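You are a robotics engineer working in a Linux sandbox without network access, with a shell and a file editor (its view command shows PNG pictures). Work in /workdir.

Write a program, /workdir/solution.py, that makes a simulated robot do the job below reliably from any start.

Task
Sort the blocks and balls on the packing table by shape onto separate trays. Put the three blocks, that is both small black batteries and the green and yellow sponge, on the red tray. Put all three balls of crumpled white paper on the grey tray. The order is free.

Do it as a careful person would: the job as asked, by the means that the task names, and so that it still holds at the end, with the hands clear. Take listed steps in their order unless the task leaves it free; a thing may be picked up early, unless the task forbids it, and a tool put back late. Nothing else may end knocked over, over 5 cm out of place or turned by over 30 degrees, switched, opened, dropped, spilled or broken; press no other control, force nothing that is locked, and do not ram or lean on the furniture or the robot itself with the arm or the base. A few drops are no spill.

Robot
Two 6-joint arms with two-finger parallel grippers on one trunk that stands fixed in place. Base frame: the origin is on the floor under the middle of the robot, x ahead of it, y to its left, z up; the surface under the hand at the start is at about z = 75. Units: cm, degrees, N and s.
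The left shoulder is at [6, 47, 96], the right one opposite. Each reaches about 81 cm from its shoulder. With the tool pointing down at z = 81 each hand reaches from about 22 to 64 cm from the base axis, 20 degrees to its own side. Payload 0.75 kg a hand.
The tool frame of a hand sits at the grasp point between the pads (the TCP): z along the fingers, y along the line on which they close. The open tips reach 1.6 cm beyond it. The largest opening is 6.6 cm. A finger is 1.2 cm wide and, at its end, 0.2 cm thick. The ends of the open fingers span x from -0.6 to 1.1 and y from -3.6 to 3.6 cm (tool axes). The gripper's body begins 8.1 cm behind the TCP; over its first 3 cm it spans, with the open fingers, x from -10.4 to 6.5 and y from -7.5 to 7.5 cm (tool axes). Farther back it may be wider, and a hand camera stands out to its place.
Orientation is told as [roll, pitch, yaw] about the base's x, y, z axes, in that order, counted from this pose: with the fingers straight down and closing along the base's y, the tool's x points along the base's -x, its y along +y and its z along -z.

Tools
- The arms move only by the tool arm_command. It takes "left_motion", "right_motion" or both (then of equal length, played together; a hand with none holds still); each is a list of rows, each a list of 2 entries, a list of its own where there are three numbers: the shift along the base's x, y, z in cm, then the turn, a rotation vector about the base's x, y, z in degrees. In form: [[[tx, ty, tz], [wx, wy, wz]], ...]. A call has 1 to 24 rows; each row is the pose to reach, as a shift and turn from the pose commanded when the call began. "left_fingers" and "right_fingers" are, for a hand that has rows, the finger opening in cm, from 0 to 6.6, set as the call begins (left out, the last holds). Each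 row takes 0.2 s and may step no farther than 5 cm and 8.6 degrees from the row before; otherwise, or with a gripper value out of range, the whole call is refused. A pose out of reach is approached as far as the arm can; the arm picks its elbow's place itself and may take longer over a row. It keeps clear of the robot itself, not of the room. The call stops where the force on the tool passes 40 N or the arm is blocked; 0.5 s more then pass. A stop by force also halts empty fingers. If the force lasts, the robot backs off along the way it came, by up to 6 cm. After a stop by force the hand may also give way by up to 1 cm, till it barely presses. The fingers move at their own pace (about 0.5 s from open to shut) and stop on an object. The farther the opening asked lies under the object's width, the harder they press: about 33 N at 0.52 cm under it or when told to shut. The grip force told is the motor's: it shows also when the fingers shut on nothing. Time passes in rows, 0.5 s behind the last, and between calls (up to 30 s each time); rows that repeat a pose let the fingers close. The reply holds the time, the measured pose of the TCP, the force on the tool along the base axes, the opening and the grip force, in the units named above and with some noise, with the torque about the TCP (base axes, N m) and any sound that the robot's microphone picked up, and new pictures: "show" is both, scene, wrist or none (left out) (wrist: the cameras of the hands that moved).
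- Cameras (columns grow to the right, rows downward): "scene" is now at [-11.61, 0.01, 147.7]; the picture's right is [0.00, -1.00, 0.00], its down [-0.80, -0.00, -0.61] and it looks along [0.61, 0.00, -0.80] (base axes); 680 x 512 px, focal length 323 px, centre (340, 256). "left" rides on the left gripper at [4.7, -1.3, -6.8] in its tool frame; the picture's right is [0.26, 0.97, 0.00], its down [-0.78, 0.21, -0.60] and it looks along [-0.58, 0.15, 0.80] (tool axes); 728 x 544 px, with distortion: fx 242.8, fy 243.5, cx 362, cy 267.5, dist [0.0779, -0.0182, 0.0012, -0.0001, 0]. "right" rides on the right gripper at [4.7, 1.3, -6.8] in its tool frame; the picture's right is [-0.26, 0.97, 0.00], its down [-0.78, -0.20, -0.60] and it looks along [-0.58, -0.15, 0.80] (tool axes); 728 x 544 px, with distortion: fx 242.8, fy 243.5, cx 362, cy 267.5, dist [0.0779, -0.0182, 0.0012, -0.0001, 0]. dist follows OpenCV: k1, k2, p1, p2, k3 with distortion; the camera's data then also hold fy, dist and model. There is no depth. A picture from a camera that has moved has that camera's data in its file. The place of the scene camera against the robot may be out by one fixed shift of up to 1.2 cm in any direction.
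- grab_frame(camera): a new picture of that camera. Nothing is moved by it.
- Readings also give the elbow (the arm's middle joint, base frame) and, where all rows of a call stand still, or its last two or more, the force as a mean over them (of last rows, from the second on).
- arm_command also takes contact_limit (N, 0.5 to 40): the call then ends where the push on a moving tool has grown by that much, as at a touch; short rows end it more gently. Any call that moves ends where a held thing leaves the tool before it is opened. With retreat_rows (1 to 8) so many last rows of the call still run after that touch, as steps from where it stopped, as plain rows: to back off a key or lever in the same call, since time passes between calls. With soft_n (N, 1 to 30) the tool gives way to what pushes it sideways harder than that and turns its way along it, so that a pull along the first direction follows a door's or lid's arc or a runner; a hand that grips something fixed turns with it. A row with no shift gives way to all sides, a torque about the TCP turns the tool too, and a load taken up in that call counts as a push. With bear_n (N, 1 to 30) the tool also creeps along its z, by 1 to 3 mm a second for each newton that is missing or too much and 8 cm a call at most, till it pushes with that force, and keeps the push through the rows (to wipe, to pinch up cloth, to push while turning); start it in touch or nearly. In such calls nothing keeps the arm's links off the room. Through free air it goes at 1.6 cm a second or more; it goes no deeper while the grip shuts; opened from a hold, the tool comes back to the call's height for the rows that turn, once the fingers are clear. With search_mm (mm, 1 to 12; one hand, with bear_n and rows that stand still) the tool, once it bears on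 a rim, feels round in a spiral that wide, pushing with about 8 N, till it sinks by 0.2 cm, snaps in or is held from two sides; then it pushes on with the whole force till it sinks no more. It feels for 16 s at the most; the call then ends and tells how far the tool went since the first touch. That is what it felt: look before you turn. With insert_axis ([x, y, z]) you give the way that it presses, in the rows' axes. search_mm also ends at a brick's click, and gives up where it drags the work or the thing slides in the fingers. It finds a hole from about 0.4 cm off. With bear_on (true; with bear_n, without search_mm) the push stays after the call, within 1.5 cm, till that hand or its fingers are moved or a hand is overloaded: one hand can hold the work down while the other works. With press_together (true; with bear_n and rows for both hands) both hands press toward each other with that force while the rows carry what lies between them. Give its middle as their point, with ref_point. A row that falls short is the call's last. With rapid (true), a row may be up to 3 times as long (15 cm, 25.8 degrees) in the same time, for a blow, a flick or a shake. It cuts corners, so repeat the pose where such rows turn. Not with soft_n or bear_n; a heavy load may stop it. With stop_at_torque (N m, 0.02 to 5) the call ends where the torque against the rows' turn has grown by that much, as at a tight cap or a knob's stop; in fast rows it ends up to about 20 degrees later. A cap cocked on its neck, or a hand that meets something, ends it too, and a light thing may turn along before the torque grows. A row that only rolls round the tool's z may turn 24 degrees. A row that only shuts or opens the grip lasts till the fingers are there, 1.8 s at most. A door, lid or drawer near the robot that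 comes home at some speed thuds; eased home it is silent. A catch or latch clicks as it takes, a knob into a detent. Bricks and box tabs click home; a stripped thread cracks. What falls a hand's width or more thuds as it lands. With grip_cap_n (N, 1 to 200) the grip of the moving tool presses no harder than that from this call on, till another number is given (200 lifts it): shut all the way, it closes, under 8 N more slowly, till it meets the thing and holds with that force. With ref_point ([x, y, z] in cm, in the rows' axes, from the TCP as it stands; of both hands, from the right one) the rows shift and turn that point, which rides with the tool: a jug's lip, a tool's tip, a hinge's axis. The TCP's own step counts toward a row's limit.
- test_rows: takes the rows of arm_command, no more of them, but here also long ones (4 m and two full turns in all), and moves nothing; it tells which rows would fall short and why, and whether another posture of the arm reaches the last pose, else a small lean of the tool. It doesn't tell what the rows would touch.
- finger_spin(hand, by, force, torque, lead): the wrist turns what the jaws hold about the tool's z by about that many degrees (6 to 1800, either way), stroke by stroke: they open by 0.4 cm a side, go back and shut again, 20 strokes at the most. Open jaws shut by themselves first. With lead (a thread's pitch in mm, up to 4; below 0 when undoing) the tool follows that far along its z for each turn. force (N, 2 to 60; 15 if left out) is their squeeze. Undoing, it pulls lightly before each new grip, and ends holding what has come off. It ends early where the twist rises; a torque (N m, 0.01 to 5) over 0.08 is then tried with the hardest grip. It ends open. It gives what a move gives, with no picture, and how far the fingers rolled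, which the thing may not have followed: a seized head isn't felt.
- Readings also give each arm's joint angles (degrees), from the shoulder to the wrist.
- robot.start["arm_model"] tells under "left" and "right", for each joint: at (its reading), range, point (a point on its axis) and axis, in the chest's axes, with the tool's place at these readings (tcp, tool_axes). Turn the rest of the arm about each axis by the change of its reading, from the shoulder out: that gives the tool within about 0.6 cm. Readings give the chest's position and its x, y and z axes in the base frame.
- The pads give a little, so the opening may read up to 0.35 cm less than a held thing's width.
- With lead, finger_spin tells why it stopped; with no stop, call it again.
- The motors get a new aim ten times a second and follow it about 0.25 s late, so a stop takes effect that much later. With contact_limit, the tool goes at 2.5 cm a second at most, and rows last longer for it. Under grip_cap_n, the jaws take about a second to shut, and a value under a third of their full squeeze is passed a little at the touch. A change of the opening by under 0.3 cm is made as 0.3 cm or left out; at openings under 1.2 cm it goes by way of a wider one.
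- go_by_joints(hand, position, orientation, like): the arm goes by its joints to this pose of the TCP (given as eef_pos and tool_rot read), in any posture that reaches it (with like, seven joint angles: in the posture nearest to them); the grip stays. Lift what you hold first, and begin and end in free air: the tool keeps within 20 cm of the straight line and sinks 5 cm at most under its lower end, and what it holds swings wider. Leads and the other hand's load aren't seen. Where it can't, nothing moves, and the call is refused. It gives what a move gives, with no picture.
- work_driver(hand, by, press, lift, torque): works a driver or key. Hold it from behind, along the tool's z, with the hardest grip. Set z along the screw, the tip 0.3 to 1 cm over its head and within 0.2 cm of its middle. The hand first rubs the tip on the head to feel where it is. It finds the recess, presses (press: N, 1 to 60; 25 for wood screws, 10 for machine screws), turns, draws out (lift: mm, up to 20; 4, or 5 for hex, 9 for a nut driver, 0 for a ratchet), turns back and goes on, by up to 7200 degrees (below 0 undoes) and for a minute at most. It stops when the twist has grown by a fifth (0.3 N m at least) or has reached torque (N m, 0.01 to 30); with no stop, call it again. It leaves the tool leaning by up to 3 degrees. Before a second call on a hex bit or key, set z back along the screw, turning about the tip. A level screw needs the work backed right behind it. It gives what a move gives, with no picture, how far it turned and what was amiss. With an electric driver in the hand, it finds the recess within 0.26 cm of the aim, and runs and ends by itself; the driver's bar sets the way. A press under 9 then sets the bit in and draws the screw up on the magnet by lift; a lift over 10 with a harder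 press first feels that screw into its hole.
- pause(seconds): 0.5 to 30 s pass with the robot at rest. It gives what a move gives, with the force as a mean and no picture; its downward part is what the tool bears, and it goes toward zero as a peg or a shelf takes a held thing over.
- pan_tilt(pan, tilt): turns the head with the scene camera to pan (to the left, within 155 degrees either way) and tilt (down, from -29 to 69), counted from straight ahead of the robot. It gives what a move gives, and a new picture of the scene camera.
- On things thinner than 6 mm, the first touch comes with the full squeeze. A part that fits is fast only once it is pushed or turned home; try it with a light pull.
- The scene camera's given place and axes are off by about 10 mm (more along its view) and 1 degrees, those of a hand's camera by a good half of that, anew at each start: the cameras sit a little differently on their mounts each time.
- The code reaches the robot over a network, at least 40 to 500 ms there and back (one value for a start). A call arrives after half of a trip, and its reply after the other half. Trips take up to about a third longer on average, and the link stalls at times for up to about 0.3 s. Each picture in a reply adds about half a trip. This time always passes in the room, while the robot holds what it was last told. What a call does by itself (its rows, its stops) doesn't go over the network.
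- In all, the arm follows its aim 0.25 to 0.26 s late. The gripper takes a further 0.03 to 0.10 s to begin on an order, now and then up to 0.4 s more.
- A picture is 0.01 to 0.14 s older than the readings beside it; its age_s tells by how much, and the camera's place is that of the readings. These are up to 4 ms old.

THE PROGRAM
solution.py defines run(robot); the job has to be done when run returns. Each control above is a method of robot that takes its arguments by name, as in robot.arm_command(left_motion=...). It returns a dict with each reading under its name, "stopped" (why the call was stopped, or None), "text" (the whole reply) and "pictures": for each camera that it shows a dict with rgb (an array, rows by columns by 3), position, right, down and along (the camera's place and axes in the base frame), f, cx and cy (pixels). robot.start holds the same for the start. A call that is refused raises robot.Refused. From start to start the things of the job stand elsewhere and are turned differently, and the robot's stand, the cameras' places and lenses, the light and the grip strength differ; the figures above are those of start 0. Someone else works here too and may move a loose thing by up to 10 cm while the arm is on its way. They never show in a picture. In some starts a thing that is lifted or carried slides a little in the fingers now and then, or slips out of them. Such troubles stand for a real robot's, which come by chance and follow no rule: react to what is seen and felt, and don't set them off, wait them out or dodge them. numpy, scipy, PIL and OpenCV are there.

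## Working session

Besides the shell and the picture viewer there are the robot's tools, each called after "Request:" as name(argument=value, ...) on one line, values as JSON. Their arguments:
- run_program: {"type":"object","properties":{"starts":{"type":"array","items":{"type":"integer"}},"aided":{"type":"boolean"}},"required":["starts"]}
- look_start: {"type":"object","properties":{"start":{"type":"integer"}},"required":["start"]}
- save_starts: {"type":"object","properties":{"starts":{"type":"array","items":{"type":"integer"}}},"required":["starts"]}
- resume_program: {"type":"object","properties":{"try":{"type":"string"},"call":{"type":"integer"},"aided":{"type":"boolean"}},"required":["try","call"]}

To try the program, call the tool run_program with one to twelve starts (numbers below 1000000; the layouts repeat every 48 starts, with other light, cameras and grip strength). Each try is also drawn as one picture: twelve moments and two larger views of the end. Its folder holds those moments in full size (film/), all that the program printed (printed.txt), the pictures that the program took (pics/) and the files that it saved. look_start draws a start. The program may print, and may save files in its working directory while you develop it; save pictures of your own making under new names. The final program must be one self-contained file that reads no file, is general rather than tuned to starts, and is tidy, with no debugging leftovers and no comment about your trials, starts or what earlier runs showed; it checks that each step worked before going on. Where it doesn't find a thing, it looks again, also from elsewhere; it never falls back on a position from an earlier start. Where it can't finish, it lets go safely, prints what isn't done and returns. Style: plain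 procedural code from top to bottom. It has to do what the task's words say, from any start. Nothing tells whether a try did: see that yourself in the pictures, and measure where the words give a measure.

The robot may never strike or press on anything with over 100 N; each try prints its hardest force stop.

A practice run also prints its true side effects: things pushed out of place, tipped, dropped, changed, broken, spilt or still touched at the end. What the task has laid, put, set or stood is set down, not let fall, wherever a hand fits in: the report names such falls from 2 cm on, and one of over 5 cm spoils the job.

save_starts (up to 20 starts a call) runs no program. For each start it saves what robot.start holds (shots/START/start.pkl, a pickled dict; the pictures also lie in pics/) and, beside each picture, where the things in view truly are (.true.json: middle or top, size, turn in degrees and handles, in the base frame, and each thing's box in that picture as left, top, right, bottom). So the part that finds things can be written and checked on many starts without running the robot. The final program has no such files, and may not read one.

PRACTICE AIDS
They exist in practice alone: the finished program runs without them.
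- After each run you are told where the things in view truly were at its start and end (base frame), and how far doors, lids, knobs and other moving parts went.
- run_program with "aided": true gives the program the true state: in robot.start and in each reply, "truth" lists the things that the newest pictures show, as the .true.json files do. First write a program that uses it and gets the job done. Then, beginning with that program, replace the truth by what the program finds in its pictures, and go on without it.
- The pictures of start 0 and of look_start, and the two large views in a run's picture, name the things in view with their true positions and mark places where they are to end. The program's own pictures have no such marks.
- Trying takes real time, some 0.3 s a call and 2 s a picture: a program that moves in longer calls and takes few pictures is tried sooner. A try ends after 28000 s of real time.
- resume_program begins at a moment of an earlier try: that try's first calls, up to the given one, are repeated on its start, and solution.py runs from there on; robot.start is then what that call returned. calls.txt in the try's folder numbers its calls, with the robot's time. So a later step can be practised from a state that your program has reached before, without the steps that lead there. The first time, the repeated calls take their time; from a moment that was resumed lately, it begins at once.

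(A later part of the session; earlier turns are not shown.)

```bash
cd /workdir && ls -la . parts dev && cat dev/build.sh && cat parts/0_head.py parts/a_camera.py
```

```text
.:
total 104
drwxr-xr-x 11 agent agent  4096 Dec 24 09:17 .
drwxr-xr-x 22 root  root   4096 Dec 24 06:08 ..
drwxr-xr-x  2 agent agent  4096 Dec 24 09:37 __pycache__
drwxr-xr-x  2 agent agent  4096 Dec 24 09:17 dev
drwxr-xr-x  2 agent agent  4096 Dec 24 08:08 old1
drwxr-xr-x  2 agent agent  4096 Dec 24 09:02 old2
drwxr-xr-x  2 agent agent  4096 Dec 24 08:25 parts
drwxr-xr-x  2 agent agent  4096 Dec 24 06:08 pics
drwxr-xr-x 37 agent agent  4096 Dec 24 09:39 runs
drwxr-xr-x 50 agent agent  4096 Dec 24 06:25 shots
-rw-r--r--  1 agent agent 59291 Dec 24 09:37 solution.py
drwxr-xr-x  3 agent agent  4096 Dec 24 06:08 start0

dev:
total 8948
drwxr-xr-x  2 agent agent    4096 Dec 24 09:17 .
drwxr-xr-x 11 agent agent    4096 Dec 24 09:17 ..
-rw-r--r--  1 agent agent     208 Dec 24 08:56 all4.sh
-rw-r--r--  1 agent agent    1194 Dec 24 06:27 base.py
-rw-r--r--  1 agent agent     224 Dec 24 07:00 build.sh
-rw-r--r--  1 agent agent     617 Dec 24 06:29 cam.py
-rw-r--r--  1 agent agent    1660 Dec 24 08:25 e1.py
-rw-r--r--  1 agent agent    1566 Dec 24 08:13 e2.py
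-rw-r--r--  1 agent agent    1534 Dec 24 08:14 e3.py
-rw-r--r--  1 agent agent    1662 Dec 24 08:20 e4.py
-rw-r--r--  1 agent agent    1495 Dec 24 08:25 e5.py
-rw-r--r--  1 agent agent    1623 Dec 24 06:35 e6.py
-rw-r--r--  1 agent agent    1663 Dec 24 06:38 e7.py
-rw-r--r--  1 agent agent     903 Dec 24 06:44 e8.py
-rw-r--r--  1 agent agent    2078 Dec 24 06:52 e9.py
-rw-r--r--  1 agent agent    1546 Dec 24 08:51 ev.py
-rw-r--r--  1 agent agent  624404 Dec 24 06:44 g.png
-rw-r--r--  1 agent agent     531 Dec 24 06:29 grid.py
-rw-r--r--  1 agent agent 2389743 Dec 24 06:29 h.png
-rw-r--r--  1 agent agent    2486 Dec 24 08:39 lib.py
-rw-r--r--  1 agent agent 2917882 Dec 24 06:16 m0.png
-rw-r--r--  1 agent agent 2955107 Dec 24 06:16 m1.png
-rw-r--r--  1 agent agent     620 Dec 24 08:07 map.py
-rw-r--r--  1 agent agent     419 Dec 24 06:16 mont.py
-rw-r--r--  1 agent agent     457 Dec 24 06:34 nom.pkl
-rw-r--r--  1 agent agent     749 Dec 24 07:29 pics.py
-rw-r--r--  1 agent agent   60631 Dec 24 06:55 rows.pkl
-rw-r--r--  1 agent agent   56538 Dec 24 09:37 sol.py
-rw-r--r--  1 agent agent     853 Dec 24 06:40 t1.py
-rw-r--r--  1 agent agent     814 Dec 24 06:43 t2.py
-rw-r--r--  1 agent agent    1336 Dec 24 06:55 t3.py
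-rw-r--r--  1 agent agent    2265 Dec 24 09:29 t4.py
-rw-r--r--  1 agent agent     778 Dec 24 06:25 tab.py
-rw-r--r--  1 agent agent     295 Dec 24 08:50 tr.sh
-rw-r--r--  1 agent agent     850 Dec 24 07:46 v1.py
-rw-r--r--  1 agent agent     595 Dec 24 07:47 v2.py
-rw-r--r--  1 agent agent     385 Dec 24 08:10 v3.py
-rw-r--r--  1 agent agent    1354 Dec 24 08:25 v4.py
-rw-r--r--  1 agent agent    1191 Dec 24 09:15 v5.py
-rw-r--r--  1 agent agent    2753 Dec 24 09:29 wrap.py
-rw-r--r--  1 agent agent    1131 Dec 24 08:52 x1.py
-rw-r--r--  1 agent agent     214 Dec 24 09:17 x2.py

parts:
total 76
drwxr-xr-x  2 agent agent  4096 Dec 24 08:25 .
drwxr-xr-x 11 agent agent  4096 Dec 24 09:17 ..
-rw-r--r--  1 agent agent  2405 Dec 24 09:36 0_head.py
-rw-r--r--  1 agent agent  4145 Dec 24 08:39 a_camera.py
-rw-r--r--  1 agent agent 15274 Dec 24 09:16 b_see.py
-rw-r--r--  1 agent agent 14019 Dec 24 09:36 c_plan.py
-rw-r--r--  1 agent agent 20695 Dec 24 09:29 d_move.py
cd /workdir; cat parts/0_head.py parts/a_camera.py parts/b_see.py parts/c_plan.py parts/d_move.py > dev/sol.py
cp dev/sol.py solution.py; [ "$1" = final ] || cat dev/wrap.py >> solution.py; python3 -m py_compile solution.py
"""Sort the blocks onto the red tray and the paper balls onto the grey tray.

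Each round looks at the table with the scene camera, plans one transfer, homes in on
the thing with the hand's camera, and sets it down by feel. Units: cm, degrees, N.
"""
import itertools

import cv2
import numpy as np
from scipy import ndimage
from scipy.optimize import least_squares, minimize
from scipy.spatial.transform import Rotation

# The work. "round" is the radius of a thing's corners, "force" the grip to hold it with,
# and "offsets" how far short of its middle the hand may hold it.
TABLE = 75.0
TRAYS = {"red": {"size": (34.0, 22.0), "top": 80.0, "round": 0.0},
         "grey": {"size": (24.0, 20.0), "top": 78.0, "round": 0.0}}
TRAY_FLOOR = 0.35
PER_TRAY = 3
KINDS = {"sponge": {"size": (9.0, 6.0), "top": 78.2, "round": 0.5, "tray": "red", "force": 8, "offsets": (2.4, -2.4)},
         "battery": {"size": (7.0, 4.0), "top": 78.0, "round": 0.0, "tray": "red", "force": 20, "offsets": (0,)},
         "long ball": {"size": (9.0, 5.0), "top": 79.0, "round": 2.3, "tray": "grey", "force": 10, "offsets": (0,)},
         "ball": {"size": (5.5, 5.2), "top": 79.5, "round": 2.5, "tray": "grey", "force": 10, "offsets": (0,)}}

# The robot. Points of the hand are in tool axes, those of a finger from its inner face.
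HANDS = {"left": 1, "right": -1}
SHOULDER = np.array([6.0, 47.0, 96.0])
ARM_LENGTH, REACH, EASY_REACH, WRIST = 60.6, 59.0, 56.3, 20.0
DECK_EDGE, DECK_TOP = 18.0, 83.5
OPEN = 6.6
UP = np.array([0.0, 0.0, 1.0])
DOWN = np.diag([-1.0, 1.0, -1.0])
FINGER_EDGES = (((1.3, 1.29, -0.9), (0.8, 0.19, 1.6), 14),
                ((0.8, 0.0, 1.6), (-0.19, 0.0, 1.6), 5),
                ((-0.19, 0.0, 1.6), (-1.28, 0.3, -1.4), 14))
FINGER = np.vstack([np.linspace(*ends, 4) for ends in (((-0.4, 0.2, 1.6), (-1.0, 1.0, -0.5)), ((-1.2, 1.2, -1.2), (-2.4, 2.0, -4.5)),
                                                       ((0.9, 0.2, 1.6), (1.3, 1.1, -0.5)), ((1.6, 1.4, -1.3), (2.9, 2.1, -4.0)))])
BODY = np.array([(x, y, -6.8) for x in (-2.5, 2.5) for y in (-7.5, 7.5)]
                + [(x, y, z) for x, z in ((5.0, -6.7), (6.5, -7.7), (-10.4, -8.1), (-7.0, -8.1))
                   for y in (-2.0, 2.0)] + [(4.0, 0.0, -9.5)])

# The moves.
GRIP_HEIGHT = 77.5
CARRY_HEIGHT = 86.0
LOOK_BACK = 11.0
RUN_UP = 8.0
LEANS = np.arange(-10.0, 40.1, 2.0)
RELAY_COST = 3.0
TOO_COSTLY = 60.0
TRIES = 5
ROUNDS = 30


# ---------------------------------------------------------------- cameras

def camera_of(picture, mount=np.zeros(6)):
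    """A picture with its lens and pose. mount corrects the pose: a shift in cm
    and a turn in degrees, both along the camera's own axes."""
    axes = np.array([picture["right"], picture["down"], picture["along"]], float)
    fx, fy = picture["f"], picture.get("fy", picture["f"])
    return {"rgb": picture["rgb"],
            "lens": np.array([[fx, 0, picture["cx"]], [0, fy, picture["cy"]], [0, 0, 1.0]]),
            "dist": np.array(picture.get("dist", np.zeros(5)), float),
            "at": np.array(picture["position"], float) + mount[:3] @ axes,
            "axes": Rotation.from_rotvec(mount[3:], degrees=True).as_matrix() @ axes}


def project(cam, points):
    """Pixels of points (..., 3); far outside the picture for those out of view."""
    local = (np.asarray(points, float) - cam["at"]) @ cam["axes"].T
    depth = np.maximum(local[..., 2], 1e-3)
    x, y = local[..., 0] / depth, local[..., 1] / depth
    r2 = x * x + y * y
    k1, k2, p1, p2 = cam["dist"][:4]
    gain = 1 + k1 * r2 + k2 * r2 * r2
    bent = np.stack([x * gain + 2 * p1 * x * y + p2 * (r2 + 2 * x * x),
                     y * gain + 2 * p2 * x * y + p1 * (r2 + 2 * y * y)], -1)
    pixels = bent * np.diag(cam["lens"])[:2] + cam["lens"][:2, 2]
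    return np.where((r2 < 3.4)[..., None], pixels, -1000.0)


def sample(image, pixels):
    return ndimage.map_coordinates(image, [pixels[..., 1], pixels[..., 0]], order=1, mode="nearest")


def find_edges(image, pixels, normals, reach):
    """The steepest rise of the image along each normal."""
    steps = np.arange(-reach - 1, reach + 1.01, 0.25)
    profile = sample(image, pixels[:, None] + normals[:, None] * steps[:, None])
    rise = profile[:, 8:] - profile[:, :-8]
    return pixels + normals * steps[4:-4][rise.argmax(1)][:, None]


def finger_outline(cam, tcp, axes, opening=OPEN):
    """Pixels and outward normals along the outline of the fingers' ends."""
    pixels, normals = [], []
    for side in (1, -1):
        for start, end, count in FINGER_EDGES:
            line = np.linspace(start, end, count + 2)[1:-1] + [0, opening / 2, 0]
            seen = project(cam, tcp + (line * [1, side, 1]) @ axes.T)
            along = np.gradient(seen, axis=0)
            along /= np.linalg.norm(along, axis=1, keepdims=True) + 1e-9
            pixels.append(seen)
            normals.append(-side * np.c_[along[:, 1], -along[:, 0]])
    return np.vstack(pixels), np.vstack(normals)


def fit_mount(picture, tcp, axes, brightness):
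    """How a hand's camera really sits on the hand, from the dark fingers in its pictures."""
    def outline(mount):
        return finger_outline(camera_of(picture, mount), tcp, axes)

    def contrast(mount):
        pixels, normals = outline(mount)
        step = sample(brightness, pixels + 5 * normals) - sample(brightness, pixels - 5 * normals)
        return np.clip(step, -1, 0.6).sum()

    across = np.arange(-1.8, 1.81, 0.15)
    mount = max((np.array([x, y, z, 0, 0, 0]) for x in across for y in across
                 for z in (-1.2, -0.6, 0, 0.6, 1.2)), key=contrast)
    for reach in (10, 6, 3):
        pixels, normals = outline(mount)
        edges = find_edges(brightness, pixels, normals, reach)
        mount = least_squares(lambda m: np.r_[((outline(m)[0] - edges) * normals).sum(1), m],
                              mount, loss="cauchy", f_scale=0.8).x
    return mount


def finger_mask(cam, tcp, axes, opening):
    """The pixels that the fingers, and the hand behind them, may cover."""
    height, width = cam["rgb"].shape[:2]
    mask = np.zeros((height, width), np.uint8)
    outlines = sorted(np.split(finger_outline(cam, tcp, axes, opening)[0], 2), key=lambda line: line[:, 0].mean())
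    for outline, side in zip(outlines, (0, width)):
        foot = outline[-1] + 4 * (outline[-1] - outline[-8])
        polygon = np.vstack([outline, foot, (side, height + 200), (side, outline[0, 1] - 25)])
        cv2.fillPoly(mask, [polygon.round().astype(np.int32)], 1)
    return morph(mask, cv2.MORPH_DILATE, disc(3))
```

```bash
cd /workdir && cat parts/b_see.py
```

```text
# ---------------------------------------------------------------- seeing

def heading(yaw):
    """Unit vectors along and across a yaw (or an array of them)."""
    cos, sin = np.cos(np.radians(yaw)), np.sin(np.radians(yaw))
    return np.stack([cos, sin], -1), np.stack([-sin, cos], -1)


def make_box(at, yaw, size, top):
    """Trays, things and obstacles are all boxes that stand on the table."""
    return {"at": np.array(at, float), "yaw": yaw, "size": size, "top": top, "round": 0.0}


def box_distance(points, box):
    """Signed distance of points (..., 2) from a box's outline."""
    offset = points - box["at"]
    along, across = (np.abs(offset[..., 0] * axis[..., 0] + offset[..., 1] * axis[..., 1]) - size / 2 + box["round"]
                     for axis, size in zip(heading(box["yaw"]), box["size"]))
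    outside = np.hypot(np.maximum(along, 0), np.maximum(across, 0))
    return outside + np.minimum(np.maximum(along, across), 0) - box["round"]


def box_corners(middle, yaw, size, heights):
    along, across = heading(yaw)
    return np.array([[*(middle + i * size[0] / 2 * along + j * size[1] / 2 * across), z]
                     for i in (-1, 1) for j in (-1, 1) for z in heights])


def grid(x0, x1, y0, y1, cell):
    return np.stack(np.meshgrid(np.arange(x0, x1, cell), np.arange(y0, y1, cell), indexing="ij"), -1)


def at_height(xy, z):
    return np.concatenate([xy, np.full(np.shape(xy)[:-1] + (1,), z)], -1)


def disc(radius):
    return cv2.getStructuringElement(cv2.MORPH_ELLIPSE, (2 * int(round(radius)) + 1,) * 2)


def morph(mask, operation, kernel):
    return cv2.morphologyEx(mask.astype(np.uint8), operation, kernel) > 0


def top_view(cam, image, cells, z):
    """The image as it falls on the cells at height z; zero where they are out of view."""
    pixels = project(cam, at_height(cells, z)).astype(np.float32)
    return cv2.remap(image.astype(np.float32), pixels, None, cv2.INTER_LINEAR)


def add_colours(cam, blur, clear=None):
    """Adds to a camera its clear pixels and three log-colour planes, counted from the wood of
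    the table so that light and colour cast drop out: warm (red against blue), green and light."""
    rgb = cv2.GaussianBlur(cam["rgb"].astype(np.float32), (0, 0), blur) + 0.7
    red, green, blue = np.log(rgb).transpose(2, 0, 1)
    colours = np.dstack([red - blue, green - (red + blue) / 2, np.log(rgb.mean(2))])
    cam["clear"] = np.ones(red.shape, bool) if clear is None else clear
    table = grid(22, 62, -55, 45, 0.5)
    seen = top_view(cam, colours, table, TABLE)[top_view(cam, cam["clear"], table, TABLE) > 0.99]
    wood = seen[(seen[:, 0] > 0.25) & (np.abs(seen[:, 1] - 0.1) < 0.14)]
    cam["colours"] = colours - (np.median(wood, 0) if len(wood) > 30 else [0.56, 0.11, 4.4])
    return cam


def cell_size(cells):
    return cells[1, 0, 0] - cells[0, 0, 0]


def on_level(cam, points, level):
    """Where the camera's rays through the points meet a level."""
    return cam["at"][:2] + (points[:, :2] - cam["at"][:2]) * (cam["at"][2] - level) / (cam["at"][2] - points[:, 2:])


def cover(cam, cells, level, points):
    """How far each cell of a top view lies within the outline of a convex body, from 0 to 1."""
    corners = (on_level(cam, points, level) - cells[0, 0])[:, ::-1] / cell_size(cells)
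    hull = cv2.convexHull(np.clip(corners * 16, -1e6, 1e6).astype(np.int32))
    return cv2.fillConvexPoly(np.zeros(cells.shape[:2], np.uint8), hull, 255, cv2.LINE_AA, 4) / np.float32(255)


def body_of(thing, at, yaw):
    """Points of a tray's or thing's body, and of its upper face."""
    if thing["round"] < 2:
        return (box_corners(at, yaw, thing["size"], z) for z in ([thing.get("bottom", TABLE), thing["top"]], [thing["top"]]))
    turn, rise = np.meshgrid(np.radians(np.arange(0, 360, 20)), np.radians([-25, 0, 25, 50, 75]))
    ring = np.c_[(np.cos(turn) * np.cos(rise)).ravel(), (np.sin(turn) * np.cos(rise)).ravel()]
    points = np.c_[at + (ring * thing["size"] / 2) @ np.array(heading(yaw)),
                   TABLE + (thing["top"] - TABLE) * (1 + np.sin(rise).ravel()) / 2]
    return points, points


def fit_body(cam, cells, level, thing, own, ground, stiffness, walls):
    """Shifts and turns a tray or thing until it covers the cells of its own colour and none of the ground.
    Cells that are neither may hide it. walls tells how much these two count on its walls, which may
    mirror the ground. Returns it with the areas that speak for and against it."""
    cell, lever = cell_size(cells), np.radians(thing["size"][0] / 2)
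    masks = [cv2.GaussianBlur(mask.astype(np.float32), (0, 0), 0.3 / cell) * cell ** 2 for mask in (own, ground)]

    def areas(change):
        body, face = (cover(cam, cells, level, points)
                      for points in body_of(thing, thing["at"] + change[:2], thing["yaw"] + change[2] / lever))
        return [share * np.vdot(mask, body) + (1 - share) * np.vdot(mask, face) for mask, share in zip(masks, walls)]

    def misfit(change):
        covered, clash = areas(change)
        return clash - covered + stiffness * np.linalg.norm(change)

    change = np.zeros(3)
    for reach in (2.0, -0.6):
        simplex = change + reach * np.vstack([np.zeros(3), np.eye(3)])
        change = minimize(misfit, change, method="Nelder-Mead",
                          options={"initial_simplex": simplex, "xatol": 0.02, "fatol": 0.02}).x
    covered, clash = areas(change)
    return {**thing, "at": thing["at"] + change[:2], "yaw": thing["yaw"] + change[2] / lever,
            "covered": covered, "clash": clash + masks[0].sum() - covered}


def tray_colour(colours, name):
    warm, green, light = np.moveaxis(colours, -1, 0)
    if name == "red":
        return (green < -0.23) & (warm > -0.1) & (light > -2.5)
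    return (warm < -0.42) & (warm > -0.8) & (np.abs(green + 0.08) < 0.08) & (light > -0.9)


def wood_colour(colours):
    warm, green, light = np.moveaxis(colours, -1, 0)
    return (warm > -0.22) & (np.abs(green) < 0.12) & (light > -1.2)


def fit_sponge(cam, sponge, near):
    """Follows the sponge from where it was last seen, mainly by its part near a place.
    Green against red tells its top from the wood, in gloss and shadow too."""
    (x, y), level = sponge["at"], sponge["top"]
    cells = grid(x - 9, x + 9, y - 9, y + 9, 0.06)
    warm, green, light = np.moveaxis(top_view(cam, cam["colours"], cells, level), -1, 0)
    clear = (top_view(cam, cam["clear"], cells, level) > 0.99) & (light > -2.8)
    weight = clear / (1 + (np.linalg.norm(cells - near, axis=-1) / 6) ** 4)
    own = green - warm / 2 > 0.26
    return fit_body(cam, cells, level, {**sponge, "bottom": level - 0.8}, own * weight, ~own * weight, 0.02, (1, 1))


def fit_tray(cam, tray, near, radius):
    """Fits a tray to what a camera shows of it, mainly within a radius of a place."""
    (x, y), level = tray["at"], tray["top"]
    cells = grid(x - 28, x + 26, y - 22, y + 22, 0.2)
    colours = top_view(cam, cam["colours"], cells, level)
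    clear = top_view(cam, cam["clear"], cells, level) > 0.99
    weight = clear / (1 + (np.linalg.norm(cells - near, axis=-1) / radius) ** 4)
    own, ground = tray_colour(colours, tray["name"]) & clear, wood_colour(colours)
    depth = -box_distance(cells, tray)
    if tray["name"] == "red":
        ground |= tray_colour(colours, "grey") & (depth < 3) & (colours[..., 2] < 0.4)
    else:
        if (own & (depth > 3)).any():
            own &= colours[..., 2] < np.median(colours[own & (depth > 3), 2]) + 0.25
        own = morph(own, cv2.MORPH_OPEN, disc(2))
        ground |= (np.abs(colours[..., 1] + 0.03) > 0.2) & (colours[..., 2] > -1.2) & (depth < 3)
    return fit_body(cam, cells, level, tray, own * weight, ground * weight, 0.3, (0.7, 0.7))


def find_trays(cam):
    """Both trays, or None. Each is the patch of its colour and size that stands out best from what
    lies around it; the grey one is sought beside the red one, away from the grey scale."""
    cell, trays = 0.5, {}
    cells = grid(15, 105, -65, 65, cell)
    for name, tray in TRAYS.items():
        mask = tray_colour(top_view(cam, cam["colours"], cells, tray["top"]), name).astype(float)
        size = np.array(tray["size"]) / cell
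        inside, around = (ndimage.uniform_filter(mask, window.astype(int)) for window in (size, size + 8))
        score = inside * size.prod() * 2.5 - around * (size + 8).prod() * 1.5
        if trays:
            score[np.linalg.norm(cells - trays["red"]["at"], axis=-1) > 38] = -np.inf
        best = np.unravel_index(score.argmax(), score.shape)
        if inside[best] < 0.5:
            return None
        trays[name] = fit_tray(cam, {"name": name, "at": cells[best], "yaw": 0.0, **tray},
                               cells[best] - [tray["size"][0] / 2, 0], 18.0)
    return trays


def separate(mask, cell):
    """The blobs of a mask, with those that touch at a waist taken apart."""
    labels, count = ndimage.label(mask)
    for label in range(1, count + 1):
        blob = labels == label
        if blob.sum() * cell ** 2 < 6:
            continue
        depth = ndimage.distance_transform_edt(blob) * cell
        for waist in (0.8, 1.1, 1.4, 1.7, 2.0, 2.3):
            cores, number = ndimage.label(depth > waist)
            deep = [i for i in range(1, number + 1) if depth[cores == i].max() > max(waist + 0.3, 1.5)]
            if len(deep) > 1:
                nearest = np.argmin([ndimage.distance_transform_edt(cores != i) for i in deep], 0)
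                yield from (blob & (nearest == i) for i in range(len(deep)))
                break
        else:
            yield blob


def measure(points):
    """Middle, yaw, length and width of a set of points, taken across its narrowest way."""
    hull = cv2.convexHull(points.astype(np.float32))[:, 0].astype(float)
    yaws = np.arange(-90, 90, 0.5)
    yaw = yaws[np.ptp(hull @ heading(yaws)[1].T, axis=0).argmin()]
    axes = np.array(heading(yaw))
    local = hull @ axes.T
    return (local.max(0) + local.min(0)) / 2 @ axes, yaw, *np.ptp(local, axis=0)


def identify(cam, cells, level, blob, colours, ground, kinds, known):
    """Which of the kinds a blob of the top view shows, and where it lies; None if it has no thing's size.
    Shape and colour decide, and so does what is known to lie there, as far as that was sure."""
    cell = cell_size(cells)
    middle, yaw, length, width = measure(cells[blob])
    area = blob.sum() * cell ** 2
    if not (20 if "sponge" in kinds else 10) < area < 100 or length > 14 or width > 11:
        return None
    crop = tuple(slice(max(int(i.min() - 4 / cell), 0), int(i.max() + 4 / cell)) for i in np.nonzero(blob))
    cells, blob, colours, ground = cells[crop], blob[crop], colours[crop], ground[crop]
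    core = morph(blob, cv2.MORPH_ERODE, disc(0.4 / cell))
    around = morph(blob, cv2.MORPH_DILATE, disc(3 / cell)) & ~morph(blob, cv2.MORPH_DILATE, disc(1 / cell)) & ground
    _, green, light = np.median(colours[core], 0)
    blackness = -200 * (green + 0.085) - 6 * (light - (np.median(colours[around, 2]) if around.any() else 0))
    fits = [fit_body(cam, cells, level, {"kind": kind, "at": middle, "yaw": yaw, **KINDS[kind]}, blob, ground, 0.1, (1, 0))
            for kind in kinds]
    scores = np.array([blackness * (fit["kind"] == "battery") - 16.5 * fit["clash"] / area
                       + sum(old["sure"] for old in known
                             if old["kind"] == fit["kind"] and np.linalg.norm(old["at"] - middle) < 3.5)
                       for fit in fits])
    ranked = np.sort(np.r_[scores, scores.max() - 4])
    best = fits[scores.argmax()]
    body = cover(cam, cells, level, next(iter(body_of(best, best["at"], best["yaw"]))))
    return {**best, "sure": ranked[-1] - ranked[-2], "shown": (body * (blob | ground)).sum() / body.sum()}


def find_things(cam, cells, trays, known=()):
    """The things that a camera shows within the cells."""
    cell, level = cell_size(cells), 78.0
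    colours = top_view(cam, cam["colours"], cells, level)
    warm, green, light = np.moveaxis(colours, -1, 0)
    deck = box_corners(np.array([DECK_EDGE - 15, cam["at"][1]]), 0.0, (30, 200), [TABLE, DECK_TOP])
    clear = (top_view(cam, cam["clear"], cells, level) > 0.99) & (cover(cam, cells, level, deck) == 0)
    spongy = clear & (green > 0.13) & (light > -1.6)
    plain = clear & (warm < -0.25) & ~spongy
    # The grey tray, and whatever else is plain and wider than any thing, is furniture.
    # Things on it or beside it stand out by their brightness.
    grey = trays["grey"]
    furniture = ndimage.distance_transform_edt(ndimage.binary_fill_holes(plain)) * cell > 4.3
    furniture = (ndimage.distance_transform_edt(~furniture) * cell < 5.3) & furniture.any()
    furniture |= cover(cam, cells, level, box_corners(grey["at"], grey["yaw"], np.add(grey["size"], 2), [TABLE, level])) > 0
    shade = np.clip(128 + 40 * np.where(clear, light, 0), 0, 255).astype(np.uint8)
    base = np.maximum(cv2.medianBlur(shade, 2 * int(8 / cell) + 1), ndimage.grey_opening(shade, int(7 / cell)))
    contrast = (shade - base.astype(float)) / 40
    plain &= ~furniture | (contrast > 0.18) | (contrast < -1.2)
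    things = []
    for mask, kinds in ((spongy, ["sponge"]), (plain, ["battery", "long ball", "ball"])):
        solid = ndimage.binary_fill_holes(morph(mask, cv2.MORPH_CLOSE, disc(0.25 / cell)))
        for blob in separate(morph(solid, cv2.MORPH_OPEN, disc(0.7 / cell)), cell):
            place = cells[blob].mean(0)
            distinct = tray_under(place, trays) and (mask is spongy or np.percentile(np.abs(contrast[blob]), 80) > 0.38)
            if in_work_area(place, trays) and (furniture[blob].mean() < 0.6 or distinct):
                things.append(identify(cam, cells, level, blob, colours, clear & ~solid, kinds, known))
    return [thing for thing in things if thing]


def tray_under(xy, trays):
    """The name of the tray that a place lies in, or None."""
    return next((name for name, tray in trays.items() if box_distance(xy, tray) < -1.5), None)


def in_work_area(xy, trays):
    """Whether a place is in a tray or on the free table before the trays and the stock beside them."""
    fronts = [tray["at"][0] - tray["size"][0] / 2 for tray in trays.values()]
    front = fronts[1] if xy[1] > trays["grey"]["at"][1] - 10 else max(fronts)
    return (DECK_EDGE < xy[0] < front + 0.5 and abs(xy[1]) < 58) or tray_under(xy, trays) is not None


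def find_overhangs(cam, tray):
    """Boxes round whatever reaches over the tray's rim from outside."""
    cell, z = 0.4, tray["top"] + 0.8
    x, y = tray["at"]
    cells = grid(x - 24, x + 24, y - 22, y + 22, cell)
    warm, green, light = np.moveaxis(top_view(cam, cam["colours"], cells, z), -1, 0)
    depth = -box_distance(cells, tray)
    pale = (warm < -0.2) & (light > 0.3) & ~tray_colour(np.dstack([warm, green, light]), "grey")
    labels, count = ndimage.label(morph(pale & (depth > -4), cv2.MORPH_OPEN, disc(1)))
    boxes = []
    for blob in (labels == i for i in range(1, count + 1)):
        if depth[blob].max() > 0 and depth[blob].min() < -3 and blob.sum() * cell ** 2 > 40:
            middle, yaw, length, width = measure(cells[blob])
            boxes.append(make_box(middle, yaw, (length, width), z + 0.2))
    return boxes
```

```bash
cd /workdir && cat parts/c_plan.py
```

```text
# ---------------------------------------------------------------- planning
# The tool's turn is [yaw, lean, roll]. Leaning, the fingers point out along the yaw;
# rolling, the left finger rises. All functions here also take arrays of poses.

def wrap(angle, period=360.0):
    return (angle + period / 2) % period - period / 2


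def make_turn(yaw, lean, roll=0.0):
    return np.stack(np.broadcast_arrays(yaw, lean, roll), -1).astype(float)


def tool_axes(turn):
    """The tool's axes as the columns of a matrix."""
    along, across = (at_height(axis, 0.0) for axis in heading(turn[..., 0]))
    lean, roll = np.radians(turn[..., 1:2]), np.radians(turn[..., 2:3])
    across, up = np.cos(roll) * across + np.sin(roll) * UP, np.cos(roll) * UP - np.sin(roll) * across
    fingers = np.sin(lean) * along - np.cos(lean) * up
    return np.stack([np.cross(across, fingers), across, fingers], -1)


def backed_off(tcp, turn, distance):
    return tcp - distance * tool_axes(turn)[..., 2]


def bearing(hand, xy):
    """The yaw in which a place lies from a hand's shoulder."""
    offset = np.asarray(xy)[..., :2] - SHOULDER[:2] * [1, HANDS[hand]]
    return np.degrees(np.arctan2(offset[..., 1], offset[..., 0]))


def strain(hand, tcp, turn):
    """The cost of a pose to the arm, infinite near its joints' limits. A stretched arm costs, as the
    friction in its elbow then reads as a force large enough to stop it."""
    fingers = tool_axes(turn)[..., 2]
    wrist = tcp - WRIST * fingers
    offset = wrist - SHOULDER * [1, HANDS[hand], 1]
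    span = np.linalg.norm(offset, axis=-1)
    slope = (np.arcsin(offset[..., 2] / span) - np.arccos(np.minimum(span / ARM_LENGTH, 1)))[..., None]
    forearm = np.cos(slope) * at_height(heading(bearing(hand, wrist))[0], 0.0) + np.sin(slope) * UP
    bend = np.degrees(np.arccos(np.clip((forearm * fingers).sum(-1), -1, 1)))
    twist = wrap(turn[..., 0] - bearing(hand, wrist))
    fits = (span < REACH) & (span > 16) & (bend > 18) & (bend < 118) & (np.abs(twist) < 150)
    return np.where(fits, (np.maximum(span - EASY_REACH, 0) / 1.5) ** 2, np.inf)


def clearance(points, boxes):
    """The least distance of a set of points (..., n, 3) from the boxes."""
    least = 10.0
    for box in boxes:
        aside, above = box_distance(points[..., :2], box), points[..., 2] - box["top"]
        gap = np.hypot(np.maximum(aside, 0), np.maximum(above, 0)) + np.minimum(np.maximum(aside, above), 0)
        least = np.minimum(least, gap.min(-1))
    return least


def gap_between(first, second):
    """The gap between two boxes on the table, below zero where they overlap."""
    offset = second["at"] - first["at"]
    direct = offset / (np.linalg.norm(offset, axis=-1, keepdims=True) + 1e-9)

    def extent(box, way):
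        return box["round"] + sum(np.abs((way * axis).sum(-1)) * (size / 2 - box["round"])
                                  for axis, size in zip(heading(box["yaw"]), box["size"]))

    return np.max([np.abs((offset * way).sum(-1)) - extent(first, way) - extent(second, way)
                   for way in (direct, *heading(first["yaw"]), *heading(second["yaw"]))], 0)


def crowding(gap, wanted):
    """The cost of having less room than wanted."""
    return 4 * np.maximum(wanted - gap, 0) ** 2 + 12 * np.maximum(0.5 - gap, 0)


def finger_points(opening):
    return np.vstack([(FINGER + [0, opening / 2, 0]) * [1, side, 1] for side in (1, -1)])


def placed(points, tcp, turn):
    return tcp[..., None, :] + points @ np.swapaxes(tool_axes(turn), -1, -2)


def narrow_opening(kind):
    return min(OPEN, KINDS[kind]["size"][1] + 1.5)


def robot_boxes():
    """The robot's deck and the bases of its arms."""
    bases = [make_box(SHOULDER[:2] * [1, side], 0.0, (17, 17), 100.0) for side in HANDS.values()]
    return bases + [make_box([DECK_EDGE - 20, 0], 0.0, (40, 200), DECK_TOP)]


def fixed_boxes(trays):
    """The trays' walls, and the stock that stands beside the trays."""
    boxes = []
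    for tray in trays.values():
        (length, width), (along, across) = tray["size"], heading(tray["yaw"])
        for side in (1, -1):
            boxes.append(make_box(tray["at"] + side * along * (length / 2 - 0.2), tray["yaw"], (0.4, width), tray["top"]))
            boxes.append(make_box(tray["at"] + side * across * (width / 2 - 0.2), tray["yaw"], (length, 0.4), tray["top"]))
    front, right = trays["red"]["at"] - np.divide(trays["red"]["size"], 2)
    return boxes + [make_box([front + 25, right - 21], 0.0, (40, 40), 81.0)]


def short_of(xy, yaw, offset):
    return xy - offset * heading(yaw)[0]


def grip_point(xy, turn, offset):
    """Where the TCP goes to grip a thing, with the lower fingertip just clear of the table."""
    pads = at_height(short_of(xy, turn[..., 0], offset), GRIP_HEIGHT - 0.6)
    return backed_off(pads, turn, 0.6 + np.abs(turn[..., 2:]) / 32)


def grip_cost(hand, offset, kind, xy, turn, boxes):
    """The cost of getting the fingers round a thing and lifting it. With an offset, they slide in from its end."""
    tcp = grip_point(xy, turn, offset)
    path = [backed_off(tcp, turn, back) for back in (0, LOOK_BACK / 3, LOOK_BACK)]
    if offset:
        path += [grip_point(xy, turn, np.sign(offset) * share * RUN_UP) for share in (0.65, 1)]
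    fingers, body = (np.min([clearance(placed(points, place, turn), boxes) for place in path], 0)
                     for points in (finger_points(narrow_opening(kind)), BODY))
    path.append(at_height(tcp[..., :2], CARRY_HEIGHT))
    return crowding(fingers, 1.1) + crowding(body, 1.5) + np.max([strain(hand, place, turn) for place in path], 0)


def grip_options(hand, offset, thing, boxes):
    """For each lean, the best turn to grip a thing with and its cost. A roll lifts a finger
    clear of what stands beside the thing. A way that failed there before costs more."""
    kind = thing["kind"]
    yaws = thing["yaw"] + np.arange(0, 360, 15 if kind == "ball" else 180)
    rolls = (0,) if kind == "sponge" else (-20, -10, 0, 10, 20)
    turn = make_turn(*np.meshgrid(yaws, LEANS, rolls)).reshape(len(LEANS), -1, 3)
    yaw, lean, roll = np.moveaxis(turn, -1, 0)
    cost = (lean / 22) ** 2 + (roll / 11) ** 2 + 0.6 * (wrap(yaw - bearing(hand, thing["at"])) / 120) ** 2
    cost += 0.15 * np.sin(np.radians(yaw - thing["yaw"])) ** 2
    cost += (offset < 0) * (1.5 + (np.maximum(lean, 0) / 8) ** 2)
    for tried_hand, tried_turn, extra in thing["tried"]:
        cost += (tried_hand == hand) * extra * np.exp(-((wrap(turn - tried_turn) / [40, 20, 10]) ** 2).sum(-1))
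    cost += grip_cost(hand, offset, kind, thing["at"], turn, boxes)
    return cost.min(1), turn[np.arange(len(LEANS)), cost.argmin(1)]


def put_options(hand, offset, kind, spots, yaws, boxes, room):
    """The ways to set a thing down on the spots, each with the lean that suits it best.
    Returns places, turns and costs."""
    xy, yaw = np.repeat(spots, len(yaws), 0), np.tile(np.array(yaws, float), len(spots))
    gap = np.min([gap_between({**KINDS[kind], "at": xy, "yaw": yaw}, box) for box in boxes], 0)
    xy, yaw, gap = xy[gap > 0.4], yaw[gap > 0.4], gap[gap > 0.4]
    leans = LEANS[LEANS >= 0]
    cost = strain(hand, at_height(short_of(xy, yaw, offset), CARRY_HEIGHT)[:, None], make_turn(yaw[:, None], leans))
    cost += (leans / 22) ** 2 + (leans / 34) ** 8
    turn, cost = make_turn(yaw, leans[cost.argmin(1)]), cost.min(1)
    xy, turn, gap, cost = (a[np.isfinite(cost)] for a in (xy, turn, gap, cost))
    tcp = at_height(short_of(xy, turn[:, 0], offset), GRIP_HEIGHT + TRAY_FLOOR)
    cost += 0.6 * crowding(gap, room) + 0.3 * (wrap(turn[:, 0] - bearing(hand, xy)) / 90) ** 2
    cost += 0.6 * crowding(clearance(placed(finger_points(narrow_opening(kind)), tcp, turn), boxes), 1.2)
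    cost += crowding(clearance(placed(BODY, tcp, turn), boxes), 1.3)
    return xy, turn, cost


def match_leans(kind, costs, put_lean):
    """A thing comes down tilted by the change of the lean. For each put, the cheapest grip."""
    tilt = np.abs(put_lean[:, None] - LEANS)
    scale, most = (40, 40) if kind == "ball" else (11, 16)
    cost = np.where(tilt <= most, costs + (tilt / scale) ** 2, np.inf)
    return cost.min(1), cost.argmin(1)


def transfers(thing, boxes, puts):
    """The cheapest ways for a thing into its tray, about one for each spot. Where "via" is set,
    the thing has to be laid out first, by that hand and with that offset."""
    kind = thing["kind"]
    grips = {grasp: grip_options(*grasp, thing, boxes) for grasp in itertools.product(HANDS, thing["offsets"])}
    via = min(grips, key=lambda grasp: grips[grasp][0].min())
    best = {}
    for (hand, offset), (costs, turns) in grips.items():
        xy, turn, cost = puts[hand, offset, kind]
        direct, index = match_leans(kind, costs, turn[:, 1])
        relayed = match_leans(kind, (LEANS / 22) ** 2, turn[:, 1])[0] + grips[via][0].min()
        relayed += RELAY_COST * (1 + 3 * thing["relayed"] + 3 * (offset < 0) + (kind == "sponge"))
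        total = cost + np.minimum(direct, relayed)
        for i in np.argsort(total)[:np.sum(total < TOO_COSTLY)]:
            best.setdefault((hand, offset, *np.round(xy[i] / 1.4), round(turn[i, 0] / 30)),
                            {"thing": thing, "hand": hand, "offset": offset, "cost": total[i], "floor": TRAY_FLOOR,
                             "via": via if relayed[i] < direct[i] else None, "delay": total[i] - cost[i],
                             "grip": turns[index[i]], "put": (xy[i], turn[i])})
    return sorted(best.values(), key=lambda way: way["cost"])[:260]


def hindrance(first, second):
    """For each pair of ways, the cost of how near the first's thing and fingers come to the second's, if that is there."""
    (xy, turn), (other_xy, other_turn) = (map(np.array, zip(*(way["put"] for way in ways))) for ways in (first, second))
    kind, other = first[0]["thing"]["kind"], second[0]["thing"]
    gap = gap_between({**KINDS[kind], "at": xy[:, None], "yaw": turn[:, :1]}, {**other, "at": other_xy, "yaw": other_turn[:, 0]})
    tcp = at_height(short_of(xy, turn[:, 0], np.array([[way["offset"]] for way in first])), GRIP_HEIGHT)
    fingers = placed(finger_points(narrow_opening(kind)), tcp, turn)
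    room = clearance(fingers[:, None], [{**other, "at": other_xy[:, None], "yaw": other_turn[:, :1]}])
    return 0.6 * crowding(gap, 2.2) + 0.6 * crowding(room, 1.2) + TOO_COSTLY * (gap < 0.4)


def share_tray(options):
    """One way for each thing, such that all of them fit the tray together at the least cost.
    A way's "delay" grows with the trouble that taking it first would make."""
    count = len(options)
    total = np.zeros([1] * count, np.float32)
    for i, ways in enumerate(options):
        costs = np.array([way["cost"] for way in ways], np.float32)
        total = total + np.expand_dims(costs, [k for k in range(count) if k != i])
    for i, j in itertools.combinations(range(count), 2):
        pair = np.minimum(hindrance(options[i], options[j]), hindrance(options[j], options[i]).T).astype(np.float32)
        total += np.expand_dims(pair, [k for k in range(count) if k not in (i, j)])
    chosen = [ways[i] for ways, i in zip(options, np.unravel_index(total.argmin(), total.shape))]
    for way, other in itertools.permutations(chosen, 2):
        way["delay"] += (hindrance([other], [way]) - hindrance([way], [other])).item()
    return chosen


def relay(way, boxes):
    """A transfer that lays the thing on free table, lined up for the hand that takes it on."""
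    thing, (giver, offset), taker = way["thing"], way["via"], way["hand"]
    spots = grid(28, 43, -24, 25, 1.5).reshape(-1, 2)
    xy, turn, cost = put_options(giver, offset, thing["kind"], spots, np.arange(-180, 180, 15), boxes, 3.5)
    costs, turns = grip_options(giver, offset, thing, boxes)
    direct, index = match_leans(thing["kind"], costs, turn[:, 1])
    askew = wrap(turn[:, 0] - bearing(taker, xy), 180)
    next_turn = make_turn(bearing(taker, xy) + askew, max(way["put"][1][1] - 4, 0.0))
    cost += direct + (askew / 30) ** 2
    cost += sum(grip_cost(taker, way["offset"], thing["kind"], xy + [shift, 0], next_turn, boxes) for shift in (-1, 1))
    if not (cost < TOO_COSTLY).any():
        return None
    i = cost.argmin()
    return {"thing": thing, "hand": giver, "offset": offset, "cost": cost[i], "floor": 0.0, "via": way["via"],
            "grip": turns[index[i]], "put": (xy[i], turn[i])}


def obstacles(view, thing, shift=0.0):
    """What stands round a thing, shifted as the thing's own place has been corrected, and the robot."""
    others = view["fixed"] + [other for other in view["todo"] + view["done"] if other is not thing]
    return [{**box, "at": box["at"] + shift} for box in others] + robot_boxes()


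def plan(view):
    """The next transfer, or None. Things that gave trouble come last."""
    chosen = []
    for name, tray in view["trays"].items():
        things = [thing for thing in view["todo"] if thing["tray"] == name][:PER_TRAY]
        length, width = tray["size"]
        local = grid(-length / 2 + 3, 6, -width / 2 + 3, width / 2 - 2.9, 0.7).reshape(-1, 2)
        spots = tray["at"] + local @ np.array(heading(tray["yaw"]))
        boxes = view["fixed"] + view["done"] + [thing for thing in view["todo"] if tray_under(thing["at"], view["trays"])]
        yaws = {hand: tray["yaw"] - side * np.arange(-15, 91, 15) for hand, side in HANDS.items()}
        puts = {(hand, offset, kind): put_options(hand, offset, kind, spots, yaws[hand], boxes, 2.4) for hand in HANDS
                for kind in {thing["kind"] for thing in things} for offset in KINDS[kind]["offsets"]}
        options = [transfers(thing, obstacles(view, thing), puts) for thing in things]
        if any(options):
            chosen += share_tray([ways for ways in options if ways])
    for way in sorted(chosen, key=lambda way: (len(way["thing"]["tried"]), way["delay"])):
        way = relay(way, obstacles(view, way["thing"])) if way["via"] else way
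        if way:
            return way
    return None
```

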